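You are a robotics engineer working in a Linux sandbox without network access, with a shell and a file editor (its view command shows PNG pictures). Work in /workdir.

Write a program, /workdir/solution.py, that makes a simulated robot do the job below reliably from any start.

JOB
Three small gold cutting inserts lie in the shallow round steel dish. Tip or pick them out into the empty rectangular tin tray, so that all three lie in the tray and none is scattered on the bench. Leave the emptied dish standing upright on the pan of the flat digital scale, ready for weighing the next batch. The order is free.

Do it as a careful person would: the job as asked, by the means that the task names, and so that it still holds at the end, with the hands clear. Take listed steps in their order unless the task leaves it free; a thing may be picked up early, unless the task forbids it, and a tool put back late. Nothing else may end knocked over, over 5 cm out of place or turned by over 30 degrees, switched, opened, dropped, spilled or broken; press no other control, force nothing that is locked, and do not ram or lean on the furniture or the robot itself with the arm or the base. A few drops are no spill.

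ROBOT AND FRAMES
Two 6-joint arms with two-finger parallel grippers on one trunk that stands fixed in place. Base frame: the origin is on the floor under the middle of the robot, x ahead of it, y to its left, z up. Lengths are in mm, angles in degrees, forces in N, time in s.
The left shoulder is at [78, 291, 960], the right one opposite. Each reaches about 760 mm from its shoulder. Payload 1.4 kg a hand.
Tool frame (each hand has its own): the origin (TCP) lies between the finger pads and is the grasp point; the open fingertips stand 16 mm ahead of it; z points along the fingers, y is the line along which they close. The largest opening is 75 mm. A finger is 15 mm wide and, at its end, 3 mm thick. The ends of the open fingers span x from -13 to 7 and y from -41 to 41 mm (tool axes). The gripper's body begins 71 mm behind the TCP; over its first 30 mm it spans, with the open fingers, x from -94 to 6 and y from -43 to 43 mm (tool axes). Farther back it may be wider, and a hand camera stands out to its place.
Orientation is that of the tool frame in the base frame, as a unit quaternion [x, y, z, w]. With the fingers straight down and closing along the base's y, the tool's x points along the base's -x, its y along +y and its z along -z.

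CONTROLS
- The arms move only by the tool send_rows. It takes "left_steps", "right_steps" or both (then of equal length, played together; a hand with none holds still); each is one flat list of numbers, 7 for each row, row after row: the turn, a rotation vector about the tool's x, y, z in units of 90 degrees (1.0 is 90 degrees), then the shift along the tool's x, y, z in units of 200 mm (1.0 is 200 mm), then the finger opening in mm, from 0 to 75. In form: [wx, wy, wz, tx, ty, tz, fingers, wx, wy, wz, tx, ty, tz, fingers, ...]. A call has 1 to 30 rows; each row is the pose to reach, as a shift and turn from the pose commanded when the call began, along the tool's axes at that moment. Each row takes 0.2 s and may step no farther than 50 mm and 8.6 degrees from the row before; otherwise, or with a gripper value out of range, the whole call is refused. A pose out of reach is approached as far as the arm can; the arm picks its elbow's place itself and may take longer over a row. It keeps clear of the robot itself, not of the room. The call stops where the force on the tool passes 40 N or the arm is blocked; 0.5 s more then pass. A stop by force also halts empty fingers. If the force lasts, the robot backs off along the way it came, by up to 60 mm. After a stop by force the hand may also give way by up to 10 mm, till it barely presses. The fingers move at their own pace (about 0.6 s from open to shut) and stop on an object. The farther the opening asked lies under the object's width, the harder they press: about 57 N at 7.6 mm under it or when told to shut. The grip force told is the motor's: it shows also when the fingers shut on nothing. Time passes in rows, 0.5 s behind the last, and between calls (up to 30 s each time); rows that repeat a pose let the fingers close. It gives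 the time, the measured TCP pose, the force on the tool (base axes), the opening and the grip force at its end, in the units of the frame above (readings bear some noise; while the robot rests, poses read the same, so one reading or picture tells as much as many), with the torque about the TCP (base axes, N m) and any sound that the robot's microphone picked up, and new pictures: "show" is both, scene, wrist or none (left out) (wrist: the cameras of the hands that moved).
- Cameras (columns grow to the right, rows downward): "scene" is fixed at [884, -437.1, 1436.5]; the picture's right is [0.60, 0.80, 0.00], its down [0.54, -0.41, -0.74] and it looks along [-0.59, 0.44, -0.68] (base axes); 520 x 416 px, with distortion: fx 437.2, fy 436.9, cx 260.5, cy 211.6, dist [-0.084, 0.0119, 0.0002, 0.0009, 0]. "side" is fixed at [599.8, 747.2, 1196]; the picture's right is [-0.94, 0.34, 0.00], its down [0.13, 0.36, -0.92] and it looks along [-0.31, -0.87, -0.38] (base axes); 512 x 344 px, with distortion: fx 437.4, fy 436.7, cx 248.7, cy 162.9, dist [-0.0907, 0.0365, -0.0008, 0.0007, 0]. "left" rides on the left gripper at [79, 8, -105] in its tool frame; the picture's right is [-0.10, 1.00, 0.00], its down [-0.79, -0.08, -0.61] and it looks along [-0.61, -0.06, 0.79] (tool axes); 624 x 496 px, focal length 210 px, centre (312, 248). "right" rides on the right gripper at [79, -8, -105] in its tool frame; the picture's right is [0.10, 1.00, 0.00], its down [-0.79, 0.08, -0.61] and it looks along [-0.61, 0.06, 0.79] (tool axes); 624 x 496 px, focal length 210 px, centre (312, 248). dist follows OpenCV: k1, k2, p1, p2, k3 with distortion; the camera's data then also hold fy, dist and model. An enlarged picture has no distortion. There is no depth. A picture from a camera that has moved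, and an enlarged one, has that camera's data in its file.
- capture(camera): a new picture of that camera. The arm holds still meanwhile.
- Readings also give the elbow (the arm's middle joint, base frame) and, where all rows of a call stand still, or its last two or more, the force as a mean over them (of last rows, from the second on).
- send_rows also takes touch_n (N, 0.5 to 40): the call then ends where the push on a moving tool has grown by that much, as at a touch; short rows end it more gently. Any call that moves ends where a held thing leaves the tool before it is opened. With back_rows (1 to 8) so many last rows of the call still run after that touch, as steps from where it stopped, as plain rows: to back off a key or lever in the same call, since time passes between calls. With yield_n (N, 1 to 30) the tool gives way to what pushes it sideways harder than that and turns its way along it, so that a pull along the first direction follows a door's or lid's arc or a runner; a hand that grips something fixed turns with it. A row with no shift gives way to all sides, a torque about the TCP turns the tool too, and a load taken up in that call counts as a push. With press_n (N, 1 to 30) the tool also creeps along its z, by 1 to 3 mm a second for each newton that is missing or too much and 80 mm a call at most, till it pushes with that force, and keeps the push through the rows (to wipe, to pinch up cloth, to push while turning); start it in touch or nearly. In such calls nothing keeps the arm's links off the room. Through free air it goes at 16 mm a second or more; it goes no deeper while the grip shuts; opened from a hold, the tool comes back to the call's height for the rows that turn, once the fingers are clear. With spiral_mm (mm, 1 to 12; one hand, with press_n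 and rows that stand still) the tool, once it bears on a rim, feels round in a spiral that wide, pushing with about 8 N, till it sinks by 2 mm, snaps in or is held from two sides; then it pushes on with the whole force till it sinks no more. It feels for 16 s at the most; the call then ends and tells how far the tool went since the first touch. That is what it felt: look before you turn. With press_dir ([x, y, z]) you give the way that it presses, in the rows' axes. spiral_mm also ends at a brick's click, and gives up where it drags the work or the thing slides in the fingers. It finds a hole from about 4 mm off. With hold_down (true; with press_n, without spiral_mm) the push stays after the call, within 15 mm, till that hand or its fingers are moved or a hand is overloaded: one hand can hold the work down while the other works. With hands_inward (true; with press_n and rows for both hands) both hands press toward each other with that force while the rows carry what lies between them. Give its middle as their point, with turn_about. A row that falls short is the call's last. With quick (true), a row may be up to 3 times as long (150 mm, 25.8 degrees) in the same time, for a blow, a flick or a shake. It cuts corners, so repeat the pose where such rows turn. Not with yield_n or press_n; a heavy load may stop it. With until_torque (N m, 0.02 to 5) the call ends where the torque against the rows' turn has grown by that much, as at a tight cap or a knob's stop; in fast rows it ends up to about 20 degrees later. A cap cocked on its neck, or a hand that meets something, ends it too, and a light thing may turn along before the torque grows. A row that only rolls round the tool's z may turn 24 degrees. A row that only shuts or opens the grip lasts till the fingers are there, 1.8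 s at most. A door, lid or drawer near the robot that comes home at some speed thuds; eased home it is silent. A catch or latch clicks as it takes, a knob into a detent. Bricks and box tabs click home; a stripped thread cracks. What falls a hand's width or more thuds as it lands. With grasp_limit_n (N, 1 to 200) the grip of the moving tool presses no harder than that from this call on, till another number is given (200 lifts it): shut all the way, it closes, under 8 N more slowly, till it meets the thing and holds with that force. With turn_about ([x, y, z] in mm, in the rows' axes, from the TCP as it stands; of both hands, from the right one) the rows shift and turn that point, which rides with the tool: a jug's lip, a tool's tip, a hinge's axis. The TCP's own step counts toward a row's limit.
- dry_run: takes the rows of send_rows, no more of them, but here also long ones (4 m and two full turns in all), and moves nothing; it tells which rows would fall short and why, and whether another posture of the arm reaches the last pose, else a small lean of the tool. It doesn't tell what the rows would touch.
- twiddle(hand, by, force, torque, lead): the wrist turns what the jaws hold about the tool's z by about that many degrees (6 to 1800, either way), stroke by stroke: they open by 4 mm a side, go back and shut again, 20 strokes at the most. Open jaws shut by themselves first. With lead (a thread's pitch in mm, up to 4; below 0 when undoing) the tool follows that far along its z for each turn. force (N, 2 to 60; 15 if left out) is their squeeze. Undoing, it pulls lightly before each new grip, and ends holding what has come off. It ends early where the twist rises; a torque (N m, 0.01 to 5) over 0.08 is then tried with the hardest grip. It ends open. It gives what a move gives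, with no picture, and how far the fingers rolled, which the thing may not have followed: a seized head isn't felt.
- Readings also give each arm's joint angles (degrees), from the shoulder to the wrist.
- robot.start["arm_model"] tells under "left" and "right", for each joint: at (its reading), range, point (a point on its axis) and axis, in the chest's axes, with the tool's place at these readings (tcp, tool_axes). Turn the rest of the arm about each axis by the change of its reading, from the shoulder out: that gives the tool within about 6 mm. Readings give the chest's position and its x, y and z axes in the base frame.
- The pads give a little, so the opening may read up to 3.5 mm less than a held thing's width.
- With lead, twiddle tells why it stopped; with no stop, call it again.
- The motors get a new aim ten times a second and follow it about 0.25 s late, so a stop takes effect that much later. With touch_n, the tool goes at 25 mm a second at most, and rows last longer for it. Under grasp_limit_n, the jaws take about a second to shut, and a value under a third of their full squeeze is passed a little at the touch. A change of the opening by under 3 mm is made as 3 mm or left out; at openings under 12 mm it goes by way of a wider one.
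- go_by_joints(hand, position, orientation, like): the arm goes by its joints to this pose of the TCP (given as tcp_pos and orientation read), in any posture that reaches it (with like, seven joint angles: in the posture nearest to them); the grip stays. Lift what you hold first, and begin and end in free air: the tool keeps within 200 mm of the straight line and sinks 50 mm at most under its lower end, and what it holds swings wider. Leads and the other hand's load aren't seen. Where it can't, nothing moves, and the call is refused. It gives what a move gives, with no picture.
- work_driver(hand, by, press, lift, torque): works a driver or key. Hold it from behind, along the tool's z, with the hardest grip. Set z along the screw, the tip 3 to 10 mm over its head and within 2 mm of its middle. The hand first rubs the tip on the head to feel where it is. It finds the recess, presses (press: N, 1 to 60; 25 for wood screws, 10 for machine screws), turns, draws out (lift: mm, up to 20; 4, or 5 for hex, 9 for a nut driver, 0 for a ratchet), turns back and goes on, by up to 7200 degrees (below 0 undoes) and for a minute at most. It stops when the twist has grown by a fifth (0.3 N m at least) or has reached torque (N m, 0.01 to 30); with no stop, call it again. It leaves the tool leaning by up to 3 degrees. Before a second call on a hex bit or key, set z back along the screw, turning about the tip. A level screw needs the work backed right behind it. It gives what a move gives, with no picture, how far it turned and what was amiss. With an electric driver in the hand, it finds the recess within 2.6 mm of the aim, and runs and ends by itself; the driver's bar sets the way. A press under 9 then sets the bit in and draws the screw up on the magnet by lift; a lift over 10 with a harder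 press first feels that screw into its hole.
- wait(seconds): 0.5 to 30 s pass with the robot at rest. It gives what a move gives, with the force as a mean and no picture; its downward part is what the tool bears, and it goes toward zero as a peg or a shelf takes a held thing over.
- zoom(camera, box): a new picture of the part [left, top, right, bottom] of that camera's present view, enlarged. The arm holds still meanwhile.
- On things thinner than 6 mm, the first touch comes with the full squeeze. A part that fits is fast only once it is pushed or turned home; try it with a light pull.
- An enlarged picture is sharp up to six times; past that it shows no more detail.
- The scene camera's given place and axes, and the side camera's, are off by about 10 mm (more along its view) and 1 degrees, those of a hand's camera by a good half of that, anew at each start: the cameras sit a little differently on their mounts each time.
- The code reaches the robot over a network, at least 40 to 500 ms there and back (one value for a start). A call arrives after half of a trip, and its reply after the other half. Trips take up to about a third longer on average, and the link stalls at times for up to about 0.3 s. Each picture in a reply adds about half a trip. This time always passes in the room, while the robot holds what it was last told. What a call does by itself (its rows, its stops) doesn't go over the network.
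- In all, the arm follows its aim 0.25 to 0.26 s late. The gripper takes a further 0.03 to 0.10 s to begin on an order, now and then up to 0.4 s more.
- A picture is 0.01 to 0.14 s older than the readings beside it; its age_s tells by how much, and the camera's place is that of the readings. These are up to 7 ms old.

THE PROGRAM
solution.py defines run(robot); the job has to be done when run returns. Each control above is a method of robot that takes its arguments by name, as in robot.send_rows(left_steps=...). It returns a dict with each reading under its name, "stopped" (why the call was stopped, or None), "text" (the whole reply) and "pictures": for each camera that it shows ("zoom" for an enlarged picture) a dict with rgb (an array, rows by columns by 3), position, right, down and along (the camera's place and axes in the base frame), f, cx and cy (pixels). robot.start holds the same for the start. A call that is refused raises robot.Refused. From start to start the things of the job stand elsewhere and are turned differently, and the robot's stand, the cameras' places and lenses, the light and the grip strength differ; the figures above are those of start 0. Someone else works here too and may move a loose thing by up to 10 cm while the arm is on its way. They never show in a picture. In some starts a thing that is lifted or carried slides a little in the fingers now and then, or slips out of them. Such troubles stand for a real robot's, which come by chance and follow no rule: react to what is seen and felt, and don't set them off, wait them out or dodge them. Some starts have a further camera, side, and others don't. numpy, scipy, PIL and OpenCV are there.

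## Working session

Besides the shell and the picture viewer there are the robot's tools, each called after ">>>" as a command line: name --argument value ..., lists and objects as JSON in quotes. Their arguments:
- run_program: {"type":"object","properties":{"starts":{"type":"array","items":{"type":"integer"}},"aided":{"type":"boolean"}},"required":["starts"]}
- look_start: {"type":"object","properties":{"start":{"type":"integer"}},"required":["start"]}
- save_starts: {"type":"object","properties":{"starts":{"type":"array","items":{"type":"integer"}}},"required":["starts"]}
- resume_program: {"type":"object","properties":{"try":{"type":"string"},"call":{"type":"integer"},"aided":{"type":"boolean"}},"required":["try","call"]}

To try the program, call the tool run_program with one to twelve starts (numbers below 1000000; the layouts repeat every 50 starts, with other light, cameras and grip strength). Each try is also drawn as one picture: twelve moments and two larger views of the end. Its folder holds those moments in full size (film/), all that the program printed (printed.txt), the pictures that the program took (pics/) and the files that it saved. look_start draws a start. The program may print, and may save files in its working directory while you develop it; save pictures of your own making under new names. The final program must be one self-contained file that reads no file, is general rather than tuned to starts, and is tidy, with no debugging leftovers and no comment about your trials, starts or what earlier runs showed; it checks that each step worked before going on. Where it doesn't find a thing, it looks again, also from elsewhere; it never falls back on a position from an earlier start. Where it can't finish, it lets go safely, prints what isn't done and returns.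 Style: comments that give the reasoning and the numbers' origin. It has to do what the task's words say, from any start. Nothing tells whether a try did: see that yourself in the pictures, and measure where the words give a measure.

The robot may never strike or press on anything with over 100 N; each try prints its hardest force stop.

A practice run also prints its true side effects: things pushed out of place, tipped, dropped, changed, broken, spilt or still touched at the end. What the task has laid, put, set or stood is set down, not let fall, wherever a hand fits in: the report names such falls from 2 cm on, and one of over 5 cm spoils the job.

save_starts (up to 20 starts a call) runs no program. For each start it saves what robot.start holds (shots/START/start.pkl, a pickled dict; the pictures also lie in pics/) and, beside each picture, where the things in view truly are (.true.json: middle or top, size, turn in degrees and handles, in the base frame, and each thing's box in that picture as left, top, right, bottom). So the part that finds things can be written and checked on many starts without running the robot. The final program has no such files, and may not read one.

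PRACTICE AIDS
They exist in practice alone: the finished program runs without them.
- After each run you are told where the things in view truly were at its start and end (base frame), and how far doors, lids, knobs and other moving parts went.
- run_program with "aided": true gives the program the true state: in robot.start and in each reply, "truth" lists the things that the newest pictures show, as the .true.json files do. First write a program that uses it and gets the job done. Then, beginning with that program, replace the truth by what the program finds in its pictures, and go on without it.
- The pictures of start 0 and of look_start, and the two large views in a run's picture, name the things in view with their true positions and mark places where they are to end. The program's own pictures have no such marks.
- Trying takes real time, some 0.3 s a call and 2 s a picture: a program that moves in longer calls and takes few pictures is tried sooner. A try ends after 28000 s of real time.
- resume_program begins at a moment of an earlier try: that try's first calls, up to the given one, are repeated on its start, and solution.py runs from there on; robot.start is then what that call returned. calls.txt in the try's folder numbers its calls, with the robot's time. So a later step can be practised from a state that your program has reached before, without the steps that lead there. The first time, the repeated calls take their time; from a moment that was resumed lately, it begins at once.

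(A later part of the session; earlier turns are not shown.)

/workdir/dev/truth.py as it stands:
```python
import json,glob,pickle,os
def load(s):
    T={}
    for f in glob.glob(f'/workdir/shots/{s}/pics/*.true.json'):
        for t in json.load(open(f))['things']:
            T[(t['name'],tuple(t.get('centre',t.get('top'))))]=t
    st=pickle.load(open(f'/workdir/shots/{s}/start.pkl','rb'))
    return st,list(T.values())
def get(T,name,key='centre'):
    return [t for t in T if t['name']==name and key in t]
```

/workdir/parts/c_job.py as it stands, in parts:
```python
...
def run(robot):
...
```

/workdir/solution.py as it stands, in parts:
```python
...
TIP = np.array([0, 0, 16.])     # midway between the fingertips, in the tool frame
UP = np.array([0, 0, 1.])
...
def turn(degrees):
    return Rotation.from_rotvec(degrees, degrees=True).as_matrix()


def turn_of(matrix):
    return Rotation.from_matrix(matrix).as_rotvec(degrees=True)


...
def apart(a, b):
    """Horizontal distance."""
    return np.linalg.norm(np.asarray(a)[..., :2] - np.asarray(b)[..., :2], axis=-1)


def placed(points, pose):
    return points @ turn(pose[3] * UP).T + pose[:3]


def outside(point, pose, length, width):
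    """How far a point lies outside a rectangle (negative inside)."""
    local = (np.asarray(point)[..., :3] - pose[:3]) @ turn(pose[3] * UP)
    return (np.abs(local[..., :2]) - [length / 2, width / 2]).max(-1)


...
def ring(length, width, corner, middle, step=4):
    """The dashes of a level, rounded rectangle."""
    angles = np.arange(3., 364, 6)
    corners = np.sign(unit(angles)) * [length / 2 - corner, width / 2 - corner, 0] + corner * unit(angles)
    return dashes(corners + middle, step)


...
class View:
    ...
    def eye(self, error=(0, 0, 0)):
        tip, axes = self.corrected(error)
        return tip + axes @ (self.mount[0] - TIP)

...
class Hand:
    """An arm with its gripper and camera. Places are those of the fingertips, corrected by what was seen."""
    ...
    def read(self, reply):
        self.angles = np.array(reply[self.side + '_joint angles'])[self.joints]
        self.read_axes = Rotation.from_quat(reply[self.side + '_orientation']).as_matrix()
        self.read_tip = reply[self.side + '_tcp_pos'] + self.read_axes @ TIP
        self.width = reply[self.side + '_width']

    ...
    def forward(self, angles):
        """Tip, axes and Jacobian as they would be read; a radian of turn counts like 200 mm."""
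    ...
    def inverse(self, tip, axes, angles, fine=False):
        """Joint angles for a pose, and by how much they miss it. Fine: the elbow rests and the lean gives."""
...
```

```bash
            if stall > (5.5 if there else 11) and self.press > -1 or stall > 35:
                return there
        return False

    def grip(self, opening, **options):
        self.opening = opening
        self.send([self.command] * 3, **options)

    def look(self, points=None):
        """A new view: the whole picture, or the part that holds these points, enlarged up to six times."""
        if points is None:
            picture = self.robot.capture(camera=self.side)['pictures'][self.side]
        else:
            whole = np.array(self.picture['rgb'].shape[1::-1])
            pixels = View(self.picture, self.tip, self.axes, self.mount, self.width).pixels(points).reshape(-1, 2)
            size = whole * np.clip(((np.ptp(pixels, axis=0) + 30) / whole).max(), 1 / 6, 0.95)
            corner = np.clip((pixels.min(0) + pixels.max(0) - size) / 2, 0, whole - size)
            picture = self.robot.zoom(camera=self.side, box=[int(v) for v in (*corner, *corner + size)])['pictures']['zoom']
        return View(picture, self.tip, self.axes, self.mount, self.width)

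    def overlook(self, spot, height=220):
        """Look at a spot from above. The camera sees past the fingers from 8 to 53 degrees off the vertical."""
        heading, distance = self.bearing(spot), apart(spot, self.joint_points[0])
        tip = np.r_[self.joint_points[0, :2], BENCH + height] + np.clip(distance - 0.6 * height, 230, 470) * unit(heading)
        lean = self.lean_for([tip], heading, leans=range(10 if distance < 380 else 20, 41, 2))
        self.move(tip, attitude(heading, lean or 40), None if self.holding else 60)
        view = self.look()
        if not self.calibrated and (place := view.camera_place()) is not None:
            self.mount, self.calibrated = (place, self.mount[1]), True
            view = self.look()
        return view

    def park(self):
        """High up before its own shoulder, out of the other hand's way."""
        self.move(np.array([300, 350 * np.sign(self.joint_points[0, 1]), BENCH + 200]), attitude(0, 10))


EOF
cat > parts/c_job.py <<'EOF'
# ---------------------------------------------------------------- the job

INSERTS = 3
HOVER = BENCH + DISH_RIM + 22       # the tips clear the dish's rim even before their height is corrected
# Places to look at, in turn, until a thing is found; each view covers about 250 mm around its place.
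LOOKOUTS = {
    'dish': [(480, 0), (560, -120), (560, 120), (380, -80), (380, 80)],
    'tray': [(450, -270), (560, -200), (350, -330), (520, -420), (400, -100)],
    'scale': [(450, 200), (550, 130), (380, 280), (550, 300), (400, 60)],
}
# True outlines earn a support of 0.7 to 0.9; less for the scale, whose plate can mirror the bench's own tone.
LEAST_SUPPORT = {'dish': 0.68, 'tray': 0.62, 'scale': 0.56}


class Job:
    def __init__(self, robot):
        self.left, self.right = Hand(robot, 'left'), Hand(robot, 'right')
        self.poses = {}
        self.in_tray, self.on_pan = 0, False

    def see(self, hand, view, name, near=None, reach=130, least=None):
        """Update a thing's pose, and the hand's own tilt and height, if the view shows it."""
        near = self.poses[name] if near is None else near
        support, pose, error = view.search(name, near, reach, (1.5, 1.5, 5) if hand.levelled else (4, 4, 6))
        if not hand.calibrated or support < (least or LEAST_SUPPORT[name]):
            return False
        hand.correct(view, error)
        self.poses[name] = pose
        return True

    def find(self, hand, name):
        """Bring the camera over a thing: look where it was last seen, then all around."""
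        spots = [np.array([x, y, BENCH, 0]) for x, y in LOOKOUTS[name]]
        for spot in [self.poses[name]] * (name in self.poses) + spots:
            for _ in range(3):
                if not self.see(hand, hand.overlook(spot), name, spot, 250):
                    break
                if apart(self.poses[name], spot) < 60:      # else part of it may be out of the picture
                    return self.poses[name]
                spot = self.poses[name]
        raise Trouble(f'the {name} was not found')

    def contents(self, hand, name):
        """The inserts in the dish or tray, from a close view; None if the thing is no longer seen there."""
        view = hand.look(outline(name, self.poses[name]))
        if not self.see(hand, view, name):
            return None
        pose = self.poses[name]
        if name == 'dish':
            return view.inserts(pose, 62, pose[2] + DISH_FLOOR)
        inserts = view.inserts(pose, 110, pose[2] + TRAY_FLOOR)
        return inserts[outside(inserts, pose, 186, 112) < 0]

    def survey(self, hand, name):
        for _ in range(3):
            self.find(hand, name)
            if (inserts := self.contents(hand, name)) is not None:
                return inserts
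        raise Trouble(f'the inside of the {name} could not be seen')

    # ------------------------------------------------------------ inserts

    def strays(self):
        """Inserts on the bench, searched for along the way from dish to tray and around it."""
        hand, dish, tray = self.right, self.poses['dish'], self.poses['tray']
        middle = (dish + tray) / 2
        for spot in (middle, dish, tray, middle + [120, 0, 0, 0], middle - [100, 0, 0, 0]):
            for glint in hand.overlook(spot, 160).inserts(spot, 250, BENCH):
                if outside(glint, tray, 200, 125) > 0:
                    close = hand.look(glint[:3] + 40 * unit(np.arange(0, 360, 90))).inserts(glint, 20, BENCH)
                    if len(close):
                        return close[:1]
        return []

    def insert_attitude(self, insert, others):
        """Tool axes that close on an insert's flats, clear of its neighbours and of the dish's wall."""
        hand, spot = self.right, insert[:3]

        def cost(heading):
            ends = spot + 16 * unit(heading + np.array([90, -90]))
            crowding = sum(np.maximum(16 - apart(ends, other), 0).sum() for other in others if apart(other, spot) > 1)
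            if spot[2] > BENCH:     # the floor ends at 60 mm; the leaning fingers pass the rim 19 mm farther back
                crowding += np.maximum(apart(ends, self.poses['dish']) - 54, 0).sum()
                crowding += np.maximum(apart(ends - 19 * unit(heading), self.poses['dish']) - 68, 0).sum()
            return abs((heading - insert[3] + 45) % 90 - 45) + 0.25 * abs(heading - hand.bearing(spot)) + 4 * crowding

        for heading in sorted(hand.bearing(spot) + np.arange(-60, 61, 5), key=cost)[:12]:
            if lean := hand.lean_for([np.r_[spot[:2], HOVER]], heading):
                return attitude(heading, lean)
        raise Trouble('an insert is out of reach')

    def pick(self, inserts):
        """Take one of these inserts. Gives whether it is held."""
        hand = self.right
        insert = min(inserts, key=lambda i: apart(i, hand.joint_points[0]))
        for _ in range(3):
            hand.move(np.r_[insert[:2], HOVER], self.insert_attitude(insert, inserts), 28)
            if insert[2] > BENCH:
                inserts = self.contents(hand, 'dish')
            else:
                inserts = hand.look(insert[:3] + 60 * unit(np.arange(0, 360, 90))).inserts(insert, 60, BENCH)
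            if inserts is None or not len(inserts):
                return False
            insert = min(inserts, key=lambda i: apart(i, hand.tip))
            if apart(insert, hand.tip) < 12:
                break
        else:
            return False
        # The tips' near corners touch first, with their middle 2 mm above the floor.
        spot = insert[:3] + 2 * UP
        for _ in range(3):
            if not hand.lower(spot):
                break
            hand.rise += spot[2] - hand.tip[2]
            seen = hand.look(hand.tip + 30 * unit(np.arange(0, 360, 90))).inserts(hand.tip, 18, insert[2])
            if len(seen):       # else the near rim hides it, and the view from above has to do
                spot[:2] = min(seen, key=lambda i: apart(i, spot))[:2]
            # Pushed far by one finger, or nipped at a corner, an insert twists out of the 9 mm wide tips.
            across = (spot - hand.tip) @ hand.axes[:, 1]
            if abs(across) < 4 and apart(spot - across * hand.axes[:, 1], hand.tip) < 3:
                hand.grip(0, grasp_limit_n=20)
                break
            hand.lift(spot[2] + 12)
        hand.lift(HOVER - 8)
        return hand.holding

    def lay_in_tray(self):
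        """Carry the held insert to a free place in the tray and put it down there."""
        hand = self.right
        slots = np.array([[x, y, TRAY_FLOOR + 2] for x in range(-45, 46, 15) for y in (-12, 0, 12)])
        spot = self.poses['tray'][:3]
        for _ in range(4):
            heading = hand.bearing(spot)
            tip = np.r_[spot[:2], HOVER - 8]
            hand.move(tip, attitude(heading, hand.lean_for([tip], heading) or 40))
            if not hand.holding:
                return
            inserts = self.contents(hand, 'tray')
            if inserts is None:
                self.find(hand, 'tray')
                spot = self.poses['tray'][:3]
                continue
            # Near the tray's middle, with room for the fingers beside the inserts that are there.
            free = placed(slots, self.poses['tray'])
            room = np.min([apart(free, other) for other in inserts] + [np.full(len(free), 28)], 0)
            spot = free[np.argmax(room - 0.1 * apart(free, self.poses['tray']) - 0.05 * apart(free, hand.tip))]
            if apart(spot, hand.tip) < 20:
                if hand.lower(spot):
                    hand.lift(hand.tip[2])      # take the press off, or the opening fingers drag the light tray
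                    hand.grip(hand.width + 10)
                hand.lift(HOVER)
                if not hand.holding:
                    return
        raise Trouble('an insert could not be set down in the tray')

    def gather_inserts(self):
        """Move inserts to the tray until all are seen there, or none is seen anywhere else."""
        hand = self.right
        for _ in range(12):
            inserts = [] if self.on_pan else self.survey(hand, 'dish')
            if not len(inserts) or 'tray' not in self.poses:
                self.in_tray = len(self.survey(hand, 'tray'))
            if not len(inserts) and self.in_tray < INSERTS:
                inserts = self.strays()
            if not len(inserts):
                return
            if self.pick(inserts):
                self.lay_in_tray()
        raise Trouble('an insert could not be picked up')

    # ------------------------------------------------------------ dish

    def pan(self):
        return placed(np.array([PAN_OFFSET, 0, SCALE_TOP]), self.poses['scale'])

    def rim_grip(self, hand):
        """Tip, tool axes and heading for pinching the dish's wall on the hand's left, 17 mm under the rim.

        There the lean that reach calls for runs along the wall; the cant follows the wall's flare.
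        """
        dish = self.poses['dish'][:3]
        for heading in hand.bearing(dish) + np.array([7, 20, 35]):
            tip = dish + 68 * unit(heading + 90) + (DISH_RIM - 17) * UP
            if lean := hand.lean_for([tip + 45 * UP], heading, -10):
                return tip, attitude(heading, lean, -10), heading
        raise Trouble('the dish is out of reach')

    def take_dish(self, hand):
        """Pinch the dish's wall. Gives whether it is held."""
        for _ in range(3):
            tip, axes, heading = self.rim_grip(hand)
            hand.move(tip + 40 * UP, axes, 36)
            if not self.see(hand, hand.look(), 'dish'):
                return False
            if apart(self.rim_grip(hand)[0], hand.tip) < 12:
                break
        else:
            return False
        for height in (20, 0, 0):
            tip = self.poses['dish'][:3] + 68 * unit(heading + 90) + (DISH_RIM - 17 + height) * UP
            if np.linalg.norm(tip - hand.tip) > 2.5:
                hand.shift(tip - hand.tip)
        if self.see(hand, hand.look(), 'dish') and abs(apart(hand.tip, self.poses['dish']) - 68) < 8:
            self.taken = hand.tip, hand.axes, self.poses['dish']
            hand.grip(0, grasp_limit_n=200)
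            if hand.holding:
                return True
            hand.grip(36)
        hand.lift(hand.tip[2] + 45)
        return False

    def held_dish(self, hand, view):
        """The foot and axes of the dish in the hand, where it may have slid; None if it isn't seen there.

        The picture is taken as if the hand still stood where it gripped: the error found is then the slide.
        """
        now = view.tip, view.axes
        view.tip, view.axes, pose = self.taken
        support, pose, error = view.search('dish', pose, 30, (6, 6, 10))
        tip, axes = view.corrected(error)
        view.tip, view.axes = now
        if support < 0.6:
            return None
        swing = view.axes @ axes.T
        return view.tip + swing @ (pose[:3] - tip), swing

    def steer_dish(self, hand, goal, heading=0):
        """Level the held dish, which droops by some 9 degrees, and bring its foot to a goal."""
        view = hand.look()
        tip, axes, pose = self.taken
        swing = hand.axes @ axes.T
        foot, swing = self.held_dish(hand, view) or (hand.tip + swing @ (pose[:3] - tip), swing)
        swing = turn(heading * UP) @ turn(np.degrees(np.cross(swing[:, 2], UP)))
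        self.foot = hand.axes.T @ (foot - hand.tip)
        hand.shift(goal - swing @ (foot - hand.tip) - hand.tip, swing, 10, False)
        return hand.holding

    def weigh_dish(self):
        """Carry the dish to the pan, once."""
        hand = self.left
        self.find(hand, 'scale')
        if not self.take_dish(hand):
            return
        # Low enough that a slip is a fall of under 5 cm, high enough to clear the scale by 15 mm.
        height = BENCH + SCALE_TOP + 15
        dish = self.poses['dish']
        hand.shift(35 * UP)
        if hand.holding and self.steer_dish(hand, np.r_[dish[:2], height]):
            # Stop short of the pan: from there the camera still sees the display and the button.
            way = hand.bearing(self.pan())
            if self.steer_dish(hand, np.r_[self.pan()[:2], height] - 45 * unit(way), way - hand.bearing(dish)):
                view = hand.look()
                foot = hand.tip + hand.axes @ self.foot
                view.hide(outline('dish', np.r_[foot, 0])[:, 0])
                self.see(hand, view, 'scale', least=0.45)
                if self.steer_dish(hand, np.r_[self.pan()[:2], height - 5]):
                    hand.lower(self.pan() - hand.axes @ self.foot)
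        self.poses['dish'] = np.r_[(hand.tip + hand.axes @ self.foot)[:2], BENCH + SCALE_TOP, 0]
        hand.grip(30)
        hand.lift(hand.tip[2] + 50)

    def stand_dish_on_pan(self):
        hand = self.left
        for _ in range(4):
            dish = self.find(hand, 'dish')
            if 'scale' in self.poses and dish[2] > BENCH:
                view = hand.overlook(self.poses['scale'])
                self.see(hand, view, 'dish')
                view.hide(outline('dish', self.poses['dish'])[:, 0])
                self.see(hand, view, 'scale', least=0.45)
                if apart(self.poses['dish'], self.pan()) < 20:
                    self.on_pan = True
                    return
            self.weigh_dish()
        raise Trouble('the dish could not be set on the pan')

    def do(self):
        self.left.park()
        self.gather_inserts()
        self.right.park()
        self.stand_dish_on_pan()
        self.left.park()
        if self.in_tray < INSERTS:      # a lost insert may have lain hidden by the dish
            self.gather_inserts()
            self.right.park()


def run(robot):
    job = Job(robot)
    try:
        job.do()
    except (Trouble, robot.Refused) as trouble:
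        print('Stopped:', trouble)
    if job.in_tray < INSERTS:
        print(f'Not done: only {job.in_tray} of the {INSERTS} inserts were seen in the tray.')
    if not job.on_pan:
        print('Not done: the dish was not seen standing on the pan.')
EOF
cat > parts/z_debug.py <<'EOF'


import sys as _sys, io as _io, pickle as _pickle, time as _time, traceback as _tb
np.set_printoptions(precision=1, suppress=True, linewidth=200)
_LOG = []; _N = [0]
def _f(x):
    if isinstance(x, (float, np.floating)): return '%.2f' % x
    if isinstance(x, np.ndarray): return 'R' if x.shape == (3, 3) else ('arr' if x.size > 20 else str(x).replace('\n', ''))
    if isinstance(x, (tuple, list)): return '(' + ','.join(map(_f, x)) + ')'
    if isinstance(x, (Hand, View)): return getattr(x, 'side', 'v')[0]
    return str(x)
def _wrap(cls, name, after=lambda s: '', pre=False):
    old = getattr(cls, name)
    def new(self, *a, **k):
        if pre: print('>', name, *map(_f, a))
        r = old(self, *a, **k)
        if cls is View: _LOG.append((name, {**self.__dict__, 'edges': None, 'free': self.free > 0}, a, r))
        print('#%d' % _N[0], name, *map(_f, a), '->', _f(r), after(self), '[L%d]' % (len(_LOG) - 1) if cls is View else '')
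        return r
    setattr(cls, name, new)
_h = lambda s: 'tip %s press %.1f w %.1f rise %.1f' % (s.tip, s.press, s.width, s.rise)
for _n in ('move', 'shift', 'lower', 'grip'): _wrap(Hand, _n, _h)
for _n in ('search', 'inserts', 'camera_place'): _wrap(View, _n)
for _n in ('pick', 'lay_in_tray', 'take_dish', 'steer_dish', 'weigh_dish', 'strays', 'find'):
    if hasattr(Job, _n): _wrap(Job, _n, pre=True)
_wrap(Job, 'held_dish')
class _Robot:
    def __init__(s, r): s.r = r; s.start = r.start; s.Refused = r.Refused
    def __getattr__(s, n):
        def call(**k):
            _N[0] += 1; o = getattr(s.r, n)(**k)
            if o.get('stopped') or 'out of reach' in o['text'] or 'ound' in o['text'].replace('round', ''): print('!!TEXT', o['text'][:400].replace('\n', ' | '))
            return o
        return call
_run = run
def run(robot):
    old = _sys.stdout; _sys.stdout = buf = _io.StringIO(); t0 = _time.process_time()
    try: _run(_Robot(robot))
    except Exception: print('CRASH', _tb.format_exc())
    finally:
        _sys.stdout = old; text = buf.getvalue(); open('out.txt', 'w').write(text); _pickle.dump(_LOG, open('log.pkl', 'wb'))
        print('calls', _N[0], 'cpu %.0f' % (_time.process_time() - t0), 'picks', text.count('> pick'), 'takes', text.count('> take_dish'), 'stops', text.count('!!TEXT'))
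        print(*[l for l in text.splitlines() if l.startswith(('Not done', 'Stopped', 'CRASH'))])
EOF
cat > dev/build.sh <<'EOF'
cd /workdir; cat parts/a_vision.py parts/b_hand.py parts/c_job.py > parts/sol.py
if [ "$1" = final ]; then cp parts/sol.py solution.py; else cat parts/sol.py parts/z_debug.py > solution.py; fi
python3 -c "import solution" && rm -rf __pycache__
EOF
sh dev/build.sh
python3 - <<'EOF'
import sys; sys.path[:0]=['/workdir/dev','/workdir/parts']
from sol import *
from truth import load
np.set_printoptions(precision=1, suppress=True, linewidth=200)
st,T=load(0)
class R: start=st
for side in('right','left'):
    h=Hand(R,side); print(h.limits.T, h.mount[0])
    for z in (1000,940):
      print([(r,h.lean_for([np.r_[h.joint_points[0,:2],z]+r*unit(0)],0,leans=range(10,41,2))) for r in (230,280,350,400,470)])
    print([(r,h.lean_for([np.r_[h.joint_points[0,:2],844]+r*unit(0)],0,leans=range(0,61,2))) for r in (230,280,350,400,470,520,560,580,600,620,640,660)])
EOF
```

```text
[[-148.  -88.    2.  -88.    2. -118.]
 [ 173.  118.  175.   88.  178.  118.]] [  79.5   -8.1 -104.2]
[(230, 10), (280, 10), (350, 10), (400, 10), (470, 20)]
[(230, 10), (280, 10), (350, 10), (400, 10), (470, 12)]
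[(230, 0), (280, 0), (350, 0), (400, 0), (470, 4), (520, 14), (560, 22), (580, 28), (600, 32), (620, 36), (640, 40), (660, 44)]
[[-148.  -88.    2.  -88.    2. -118.]
 [ 173.  118.  175.   88.  178.  118.]] [  80.3    7.2 -106. ]
[(230, 10), (280, 10), (350, 10), (400, 10), (470, 20)]
[(230, 10), (280, 10), (350, 10), (400, 10), (470, 12)]
[(230, 0), (280, 0), (350, 0), (400, 0), (470, 4), (520, 14), (560, 22), (580, 28), (600, 32), (620, 36), (640, 40), (660, 44)]
```

>>> run_program --starts '[0,3,10]'

```text
start 0: the program ran to its end; ended at 3 s after 1 calls; force stops 0; side effects: none; picture: runs/009_start0/film.png
truly, at the start (base frame, mm): carbide turning insert middle [465.0, 52.0, 796.0], turned -90.0 degrees; tin tray top [444.0, -243.0, 783.0], turned 159.0 degrees; carbide turning insert middle [465.0, 8.0, 796.0], turned -90.0 degrees; carbide turning insert middle [504.0, 30.0, 796.0], turned -90.0 degrees; steel parts dish middle [480.0, 30.0, 801.0], turned -90.0 degrees; parts scale pan top [468.0, 230.0, 798.0], turned -90.0 degrees; parts scale tare button middle [364.0, 175.0, 799.0], slid to -0.0 (shut 0.0, open 2.0); parts scale middle [450.0, 230.0, 789.0], turned -90.0 degrees; tin tray middle [444.0, -243.0, 789.0], turned 159.0 degrees; 5 mm twist drill bit middle [625.0, 280.0, 833.0], turned -145.0 degrees; drill stand middle [625.0, 250.0, 800.0], turned -90.0 degrees; 4 mm twist drill bit middle [625.0, 310.0, 827.0], turned 90.0 degrees
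truly, at the end (base frame, mm): carbide turning insert middle [465.0, 52.0, 796.0], turned -90.0 degrees; tin tray top [444.0, -243.0, 783.0], turned 159.0 degrees; carbide turning insert middle [465.0, 8.0, 796.0], turned -90.0 degrees; carbide turning insert middle [504.0, 30.0, 796.0], turned -90.0 degrees; steel parts dish middle [480.0, 30.0, 801.0], turned -90.0 degrees; parts scale pan top [468.0, 230.0, 798.0], turned -90.0 degrees; parts scale tare button middle [364.0, 175.0, 799.0], slid to -0.0 (shut 0.0, open 2.0); parts scale middle [450.0, 230.0, 789.0], turned -90.0 degrees; tin tray middle [444.0, -243.0, 789.0], turned 159.0 degrees; 4 mm twist drill bit middle [625.0, 310.0, 827.0], turned 90.0 degrees; 5 mm twist drill bit middle [625.0, 280.0, 833.0], turned -145.0 degrees; flat steel bar middle [585.0, 450.0, 782.0], turned -85.0 degrees; drill stand middle [625.0, 250.0, 800.0], turned -90.0 degrees
truly, parts that move: parts scale tare button slides from 0 (shut) to 2 (open) mm: -0 at the start, -0 to -0 on the way, -0 at the end
calls 1 cpu 0 picks 0 takes 0 stops 0
CRASH Traceback (most recent call last):

start 3: the program ran to its end; ended at 3 s after 1 calls; force stops 0; side effects: none; picture: runs/009_start3/film.png
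truly, at the start (base frame, mm): carbide turning insert middle [415.0, 2.0, 796.0], turned -90.0 degrees; tin tray top [446.0, -345.0, 783.0], turned -179.0 degrees; carbide turning insert middle [415.0, -42.0, 796.0], turned -90.0 degrees; carbide turning insert middle [454.0, -20.0, 796.0], turned -90.0 degrees; steel parts dish middle [430.0, -20.0, 801.0], turned -90.0 degrees; parts scale pan top [418.0, 180.0, 798.0], turned -90.0 degrees; parts scale tare button middle [314.0, 125.0, 799.0], slid to -0.0 (shut 0.0, open 2.0); parts scale middle [400.0, 180.0, 789.0], turned -90.0 degrees; tin tray middle [446.0, -345.0, 789.0], turned -179.0 degrees; 5 mm twist drill bit middle [575.0, 230.0, 833.0], turned -145.0 degrees; drill stand middle [575.0, 200.0, 800.0], turned -90.0 degrees; 4 mm twist drill bit middle [575.0, 260.0, 827.0], turned 90.0 degrees; centre punch middle [650.0, -230.0, 785.0], turned -22.0 degrees; flat steel bar middle [535.0, 400.0, 782.0], turned -85.0 degrees; digital caliper middle [670.0, 195.0, 784.0], turned -90.0 degrees; caliper slider middle [679.0, 262.0, 787.0], slid to 0.0 (shut 0.0, open 140.0)
truly, at the end (base frame, mm): carbide turning insert middle [415.0, 2.0, 796.0], turned -90.0 degrees; tin tray top [446.0, -345.0, 783.0], turned -179.0 degrees; carbide turning insert middle [415.0, -42.0, 796.0], turned -90.0 degrees; carbide turning insert middle [454.0, -20.0, 796.0], turned -90.0 degrees; steel parts dish middle [430.0, -20.0, 801.0], turned -90.0 degrees; parts scale pan top [418.0, 180.0, 798.0], turned -90.0 degrees; parts scale middle [400.0, 180.0, 789.0], turned -90.0 degrees; parts scale tare button middle [314.0, 125.0, 799.0], slid to -0.0 (shut 0.0, open 2.0); tin tray middle [446.0, -345.0, 789.0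], turned -179.0 degrees; flat steel bar middle [535.0, 400.0, 782.0], turned -85.0 degrees; 4 mm twist drill bit middle [575.0, 260.0, 827.0], turned 90.0 degrees; 5 mm twist drill bit middle [575.0, 230.0, 833.0], turned -145.0 degrees; drill stand middle [575.0, 200.0, 800.0], turned -90.0 degrees; centre punch middle [650.0, -230.0, 785.0], turned -22.0 degrees; caliper slider middle [679.0, 262.0, 787.0], slid to 0.0 (shut 0.0, open 140.0)
truly, parts that move: parts scale tare button slides from 0 (shut) to 2 (open) mm: -0 at the start, -0 to -0 on the way, -0 at the end; caliper slider slides from 0 (shut) to 140 (open) mm: 0 at the start, 0 to 0 on the way, 0 at the end
calls 1 cpu 0 picks 0 takes 0 stops 0
CRASH Traceback (most recent call last):

start 10: the program ran to its end; ended at 4 s after 1 calls; force stops 0; side effects: none; picture: runs/009_start10/film.png
truly, at the start (base frame, mm): carbide turning insert middle [415.0, 52.0, 796.0], turned -90.0 degrees; tin tray top [421.0, -260.0, 783.0], turned -80.0 degrees; carbide turning insert middle [415.0, 8.0, 796.0], turned -90.0 degrees; carbide turning insert middle [454.0, 30.0, 796.0], turned -90.0 degrees; steel parts dish middle [430.0, 30.0, 801.0], turned -90.0 degrees; parts scale pan top [418.0, 230.0, 798.0], turned -90.0 degrees; parts scale tare button middle [314.0, 175.0, 799.0], slid to -0.0 (shut 0.0, open 2.0); parts scale middle [400.0, 230.0, 789.0], turned -90.0 degrees; tin tray middle [421.0, -260.0, 789.0], turned -80.0 degrees; 5 mm twist drill bit middle [575.0, 280.0, 833.0], turned -145.0 degrees; drill stand middle [575.0, 250.0, 800.0], turned -90.0 degrees; 4 mm twist drill bit middle [575.0, 310.0, 827.0], turned 90.0 degrees; centre punch middle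 [650.0, -180.0, 785.0], turned -22.0 degrees; flat steel bar middle [535.0, 450.0, 782.0], turned -85.0 degrees; digital caliper middle [670.0, 245.0, 784.0], turned -90.0 degrees
truly, at the end (base frame, mm): carbide turning insert middle [415.0, 52.0, 796.0], turned -90.0 degrees; tin tray top [421.0, -260.0, 783.0], turned -80.0 degrees; carbide turning insert middle [415.0, 8.0, 796.0], turned -90.0 degrees; carbide turning insert middle [454.0, 30.0, 796.0], turned -90.0 degrees; steel parts dish middle [430.0, 30.0, 801.0], turned -90.0 degrees; parts scale pan top [418.0, 230.0, 798.0], turned -90.0 degrees; tin tray middle [421.0, -260.0, 789.0], turned -80.0 degrees; parts scale middle [400.0, 230.0, 789.0], turned -90.0 degrees; parts scale tare button middle [314.0, 175.0, 799.0], slid to -0.0 (shut 0.0, open 2.0); 4 mm twist drill bit middle [575.0, 310.0, 827.0], turned 90.0 degrees; 5 mm twist drill bit middle [575.0, 280.0, 833.0], turned -145.0 degrees; flat steel bar middle [535.0, 450.0, 782.0], turned -85.0 degrees; drill stand middle [575.0, 250.0, 800.0], turned -90.0 degrees; centre punch middle [650.0, -180.0, 785.0], turned -22.0 degrees; caliper slider middle [679.0, 312.0, 787.0], slid to 0.0 (shut 0.0, open 140.0); digital caliper middle [670.0, 245.0, 784.0], turned -90.0 degrees
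truly, parts that move: parts scale tare button slides from 0 (shut) to 2 (open) mm: -0 at the start, -0 to -0 on the way, -0 at the end; caliper slider slides from 0 (shut) to 140 (open) mm: 0 at the start, 0 to 0 on the way, 0 at the end
calls 1 cpu 0 picks 0 takes 0 stops 0
CRASH Traceback (most recent call last):
```

```bash
cd /workdir; tail -20 runs/009_start0/out.txt
```

```text
         ~~~~^^^^^^^^^^^^^^^
  File "solution.py", line 784, in run
    job.do()
    ~~~~~~^^
  File "solution.py", line 772, in do
    self.gather_inserts()
    ~~~~~~~~~~~~~~~~~~~^^
  File "solution.py", line 653, in gather_inserts
    inserts = [] if self.on_pan else self.survey(hand, 'dish')
                                     ~~~~~~~~~~~^^^^^^^^^^^^^^
  File "solution.py", line 549, in survey
    self.find(hand, name)
    ~~~~~~~~~^^^^^^^^^^^^
  File "solution.py", line 806, in new
    r = old(self, *a, **k)
  File "solution.py", line 527, in find
    for spot in [self.poses[name]] * (name in self.poses) + spots:
                 ~~~~~~~~~~^^^^^^
KeyError: 'dish'
```

```bash
cd /workdir; python3 - <<'EOF'
s=open('parts/c_job.py').read()
s=s.replace("for spot in [self.poses[name]] * (name in self.poses) + spots:","for spot in ([self.poses[name]] if name in self.poses else []) + spots:")
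open('parts/c_job.py','w').write(s)
EOF
cat > dev/mock.py <<'EOF'
import sys,os; sys.path[:0]=['/workdir/dev','/workdir']
import numpy as np, cv2, importlib
import solution as S
from solution import turn,turn_of,unit,apart,placed,outside,ring,TIP,UP,Rotation
from truth import load,get
class Refused(Exception): pass
class Mock:
    Refused=Refused
    def __init__(s,n,event=None):
        s.start,T=load(n); s.event=event; s.calls=0; s.fired=set()
        g=lambda k:get(T,k)[0]
        d=g('steel parts dish')['centre']; s.dish=np.array([d[0],d[1],780.]); s.dR=np.eye(3)
        t=g('tin tray'); s.tray=np.array([*t['centre'][:2],780.,t['yaw']]); s.scale=np.array([d[0]-30,d[1]+200,780.,0])
        s.ins=[np.r_[s.dish+[x,y,14],45.] for x,y in((-15,22),(-15,-22),(24,0))]
        s.H={k:S.Hand(s,k) for k in('left','right')}; s.st={k:dict(q=h.angles,tip=h.forward(h.angles)[0],R=h.forward(h.angles)[1],w=75.,held=None) for k,h in s.H.items()}
        for k,a in s.st.items(): a['ctip'],a['cR']=a['tip'],a['R']
        s.skew=turn([2,-3,1]); s.rise=-5
    def true(s,a): return a['tip']+s.rise*UP,a['R']@s.skew
    def floor(s,p):
        if apart(p,s.dish)<62: return s.dish[2]+14
        if apart(p,s.dish)<75: return s.dish[2]+15
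        if outside(p,s.tray,180,105)<0: return 784
        if outside(p,s.scale,220,170)<0: return 798
        return 780
    def release(s,a):
        h=a['held']; a['held']=None
        if h is None: return
        if h[0]=='dish':
            z=798 if outside(s.dish,s.scale,220,170)<0 else 780; print('MOCK dish falls',round(s.dish[2]-z),'tilt',turn_of(s.dR)[:2]); s.setdish(np.r_[s.dish[:2],z],np.eye(3))
        else: i=s.ins[h[1]]; f=s.floor(i); print('MOCK insert falls',round(i[2]-f)); i[2]=f
    def setdish(s,p,R=np.eye(3)):
        for i in s.ins:
            if apart(i,s.dish)<63 and abs(i[2]-s.dish[2]-14)<3: i[:3]+=p-s.dish
        s.dish,s.dR=np.array(p,float),R
    def send_rows(s,left_steps=None,right_steps=None,**kw):
        k='left' if left_steps else 'right'; a=s.st[k]; h=s.H[k]; rows=np.reshape(left_steps or right_steps,(-1,7)); assert 0<len(rows)<=30
        p0,R0=a['ctip']-a['cR']@TIP,a['cR']; last=np.zeros(6); stopped=None; s.calls+=1
        for r in rows:
            if np.linalg.norm(r[3:6]-last[3:])*200>50 or np.linalg.norm(turn_of(turn(r[:3]*90)@turn(last[:3]*90).T))>8.6: raise Refused('step too long')
            last=r[:6]; a['cR']=R0@turn(r[:3]*90); a['ctip']=p0+R0@r[3:6]*200+a['cR']@TIP
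            q=h.inverse(a['ctip'],a['cR'],a['q'])[0]; sl=np.array([.15,.7,.5,.35,.2,.2]); a['f']=np.clip(a.get('f',q),q-sl,q+sl)
            tip,R,_=h.forward(a['f']); H=a['held']
            if H and H[0]=='dish':
                tip=tip-15*UP; foot=tip+s.rise*UP+R@s.skew@H[1]; fl=798 if outside(foot,s.scale,300,250)<0 and apart(foot,H[3])>30 else H[3][2]
                if fl-foot[2]>0 and s.dish[2]<fl-1: print('MOCK dish hits scale',fl-foot[2])
                tip=tip+max(0,fl-foot[2])*UP
            else: tip=tip+max(0,s.floor(tip)+2-tip[2]-s.rise)*UP
            a['q']=h.inverse(tip,R,a['f'],True)[0]; a['tip'],a['R'],_=h.forward(a['q']); tip,R=s.true(a)
            if H and H[0]=='dish': s.setdish(tip+R@H[1],R@H[2])
            elif H: s.ins[H[1]][:3]=tip+R@H[2]
            if r[6]>a['w']+1: s.release(a); a['w']=r[6]
            elif not H and r[6]<a['w']:
                a['w']=r[6]
                if r[6]==0:
                    for j,i in enumerate(s.ins):
                        d=(i[:3]-tip)@R
                        if abs(d[0])<6 and abs(d[1])<8 and abs(i[2]-tip[2])<5: a['held']=('ins',j,d*[1,0,1]); a['w']=11.4; print('MOCK insert offset',d)
                    if abs(apart(tip,s.dish)-69)<12 and 15<tip[2]-s.dish[2]<36: a['held']=('dish',(s.dish-tip)@R,turn([-5,0,0])@R.T,s.dish.copy()); a['w']=4.5; print('MOCK dish grip',apart(tip,s.dish),tip[2]-s.dish[2])
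            if s.event and s.event(s,k,a): stopped='slip'; a['ctip'],a['cR']=a['tip'],a['R']; break
        o={'stopped':stopped,'text':stopped or ''}
        for k,a in s.st.items():
            q=np.zeros(7); q[s.H[k].joints]=a['q']
            o.update({k+'_joint angles':q,k+'_orientation':Rotation.from_matrix(a['R']).as_quat(),k+'_tcp_pos':a['tip']-a['R']@TIP,k+'_width':a['w']})
        return o
    def render(s,k,f,cx,cy):
        a=s.st[k]; tip,R=s.true(a); m=s.H[k].mount; eye=tip+R@(m[0]+[3,-4,2]-TIP); A=m[1]@R.T; im=np.full((496,624,3),(140,130,120),np.uint8)
        def poly(P,c,hull=False):
            d=(np.array(P).reshape(-1,3)-eye)@A.T; d=d[d[:,2]>15]
            if len(d)<3: return
            u=np.round((d[:,:2]/d[:,2:]*f+[cx-.5,cy-.5])*16).clip(-3e5,3e5).astype(np.int32); cv2.fillPoly(im,[cv2.convexHull(u) if hull else u],c,cv2.LINE_AA,4)
        sh=lambda *x:ring(*x)[:,0]
        poly(placed(sh(220,170,18,18*UP),s.scale),(200,200,200)); poly(placed(sh(19,19,9.5,[-86,-56,18],1),s.scale),(50,50,60)); poly(placed(sh(24,61,1,[-86,0,18],1),s.scale),(150,170,160))
        poly(placed(sh(189,114,12,18*UP),s.tray),(80,80,78)); poly(placed(sh(170,96,8,4*UP),s.tray),(170,170,165))
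        def ins(i): poly(placed(np.array([[x,y,z] for x in(-6.5,6.5) for y in(-6.5,6.5) for z in(0,4.8)]),i),(190,160,60),True)
        for i in s.ins:
            if i[2]<790: ins(i)
        D=lambda P:P@s.dR.T+s.dish
        poly(D(sh(125,125,62.5,14*UP)),(60,55,50)); poly(D(sh(146,146,73,42*UP)),(95,95,98)); keep=im.copy(); poly(D(sh(146,146,73,42*UP)),(1,2,3)); inside=(im==(1,2,3)).all(2); im=keep.copy()
        poly(D(sh(125,125,62.5,14*UP)),(225,220,215)); im[~inside]=keep[~inside]
        for i in s.ins:
            if i[2]>=790: ins(i)
        for g in(1,-1): poly(((np.array([[-60,0,-50],[-25,0,-9],[-6,0,15],[5.5,0,16],[5.5,3,16],[7,5.6,-5],[7,30,-50]])+[0,a['w']/2,0])*[1,g,1]-TIP)@R.T+tip,(35,35,35))
        return dict(rgb=np.clip(im+np.random.normal(0,2,im.shape),0,255).astype(np.uint8),f=f,cx=cx,cy=cy)
    def capture(s,camera): return {'text':'','pictures':{camera:s.render(camera,210.3,312,248)}}
    def zoom(s,camera,box):
        assert 0<=box[0]<box[2]<=624 and 0<=box[1]<box[3]<=496,box
        k=624/(box[2]-box[0]); return {'text':'','pictures':{'zoom':s.render(camera,210.3*k,(312-box[0])*k,(248-box[1])*k)}}
def once(s,key,cond):
    if cond and key not in s.fired: s.fired.add(key); print('MOCK EVENT',key); return True
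def ev(kind,v=None):
    def f(s,k,a):
        tip=s.true(a)[0]; H=a['held']
        if kind=='dishR' and once(s,kind,k=='right' and tip[2]<900): s.setdish(s.dish+[*v,0])
        if kind=='dishL' and once(s,kind,k=='left' and tip[2]<900): s.setdish(s.dish+[*v,0])
        if kind=='tray' and once(s,kind,bool(H) and apart(tip,s.tray)<120): s.tray=s.tray+[*v,0,15]
        if kind=='scale' and once(s,kind,bool(H) and H[0]=='dish' and apart(s.dish,H[3])>20): s.scale=s.scale+[*v,0,10]
        if kind=='wall' and once(s,kind,True): s.ins[0][:]=np.r_[s.dish+[*v,14],10]
        if kind=='slipI' and once(s,kind,bool(H) and H[0]=='ins' and apart(tip,s.dish)>v[0]): s.release(a); a['w']=0; return True
        if kind=='slipD' and once(s,kind,bool(H) and H[0]=='dish' and np.linalg.norm(s.dish-H[3])>v[0]): s.release(a); a['w']=0; return True
    return f
if __name__=='__main__':
    os.makedirs('/tmp/mock',exist_ok=True); os.chdir('/tmp/mock')
    for arg in sys.argv[1:]:
        p=arg.split(','); m=Mock(int(p[0]),ev(p[1],[float(x) for x in p[2:]]) if len(p)>1 else None); print('==',arg); S.run(m)
        print('tray',[bool(outside(i,m.tray,180,105)<0) for i in m.ins],'dish-pan',m.dish-placed(np.array([18,0,18]),m.scale), [l[5:] for l in open('out.txt').read().splitlines() if l.startswith('MOCK') and 'offset' not in l and 'insert falls 0' not in l])
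        os.system('cp out.txt "out_%s.txt"'%arg)
EOF
sh dev/build.sh; time python3 dev/mock.py 0; tail -20 /tmp/mock/out.txt | cut -c1-200
```

```text
== 0
calls 140 cpu 14 picks 3 takes 1 stops 0

tray [True, True, True] dish-pan [-1.2  2.7  0. ] ['dish grip 68.61837714067559 25.262886110098634', 'dish falls 0 tilt [0.2 0.6]']
#127 shift [-0.  0. -3.] -> True tip [469.5 303.  820.6] press -15.0 w 4.5 rise -6.0 
#128 shift [-0. -0. -3.] -> True tip [469.5 303.  817.6] press -15.0 w 4.5 rise -6.0 
#129 shift [-0. -0. -3.] -> True tip [469.5 303.  816.8] press -12.8 w 4.5 rise -6.0 
#130 shift [-0. -0. -3.] -> True tip [469.5 303.  816.8] press -9.8 w 4.5 rise -6.0 
#131 shift [-0. -0. -3.] -> True tip [469.5 303.  816.7] press -6.9 w 4.5 rise -6.0 
#132 shift [-0. -0. -3.] -> True tip [469.5 303.  816.7] press -3.9 w 4.5 rise -6.0 
#133 shift [-0. -0. -3.] -> True tip [469.5 303.  816.7] press -0.9 w 4.5 rise -6.0 
#133 lower [469.5 303.  817.6] -> True tip [469.5 303.  816.7] press -0.9 w 4.5 rise -6.0 
MOCK dish falls 0 tilt [0.2 0.6]
#134 grip 30 -> None tip [469.5 303.  817.6] press -0.0 w 30.0 rise -6.0 
#135 shift [ 0.  0. 50.] -> True tip [469.4 302.3 867.5] press -0.0 w 30.0 rise -6.0 
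#135 weigh_dish -> None  
> find l dish
#136 move [ 338.1  253.7 1000. ] R 60 -> True tip [ 338.1  253.7 1000. ] press -0.0 w 60.0 rise -6.0 
#137 search dish [468.3 232.  798.    0. ] 250 (1.50,1.50,5) -> (0.89,[462.5 237.7 798.   -0.1],[ 0.   0.5 -1.7])  [L47]
#137 find l dish -> [462.5 237.7 798.   -0.1]  
#138 move [ 320.8  254.3 1000. ] R 60 -> True tip [ 320.8  254.3 1000. ] press -0.0 w 60.0 rise -7.6 
#139 search dish [462.5 237.7 798.   -0.1] 130 (1.50,1.50,5) -> (0.90,[464.9 237.4 798.   -1.5],[-0.1 -0.4  0.8])  [L48]
#139 search scale [450.8 231.6 780.    1.2] 130 (1.50,1.50,5) -> (0.87,[445.8 235.6 780.    1.8],[ 0.1  0.4 -2.1])  [L49]
#140 move [300. 350. 980.] R -> True tip [300. 350. 980.] press -0.0 w 60.0 rise -8.9 
real	0m14.961s
user	0m14.497s
sys	0m0.580s
```

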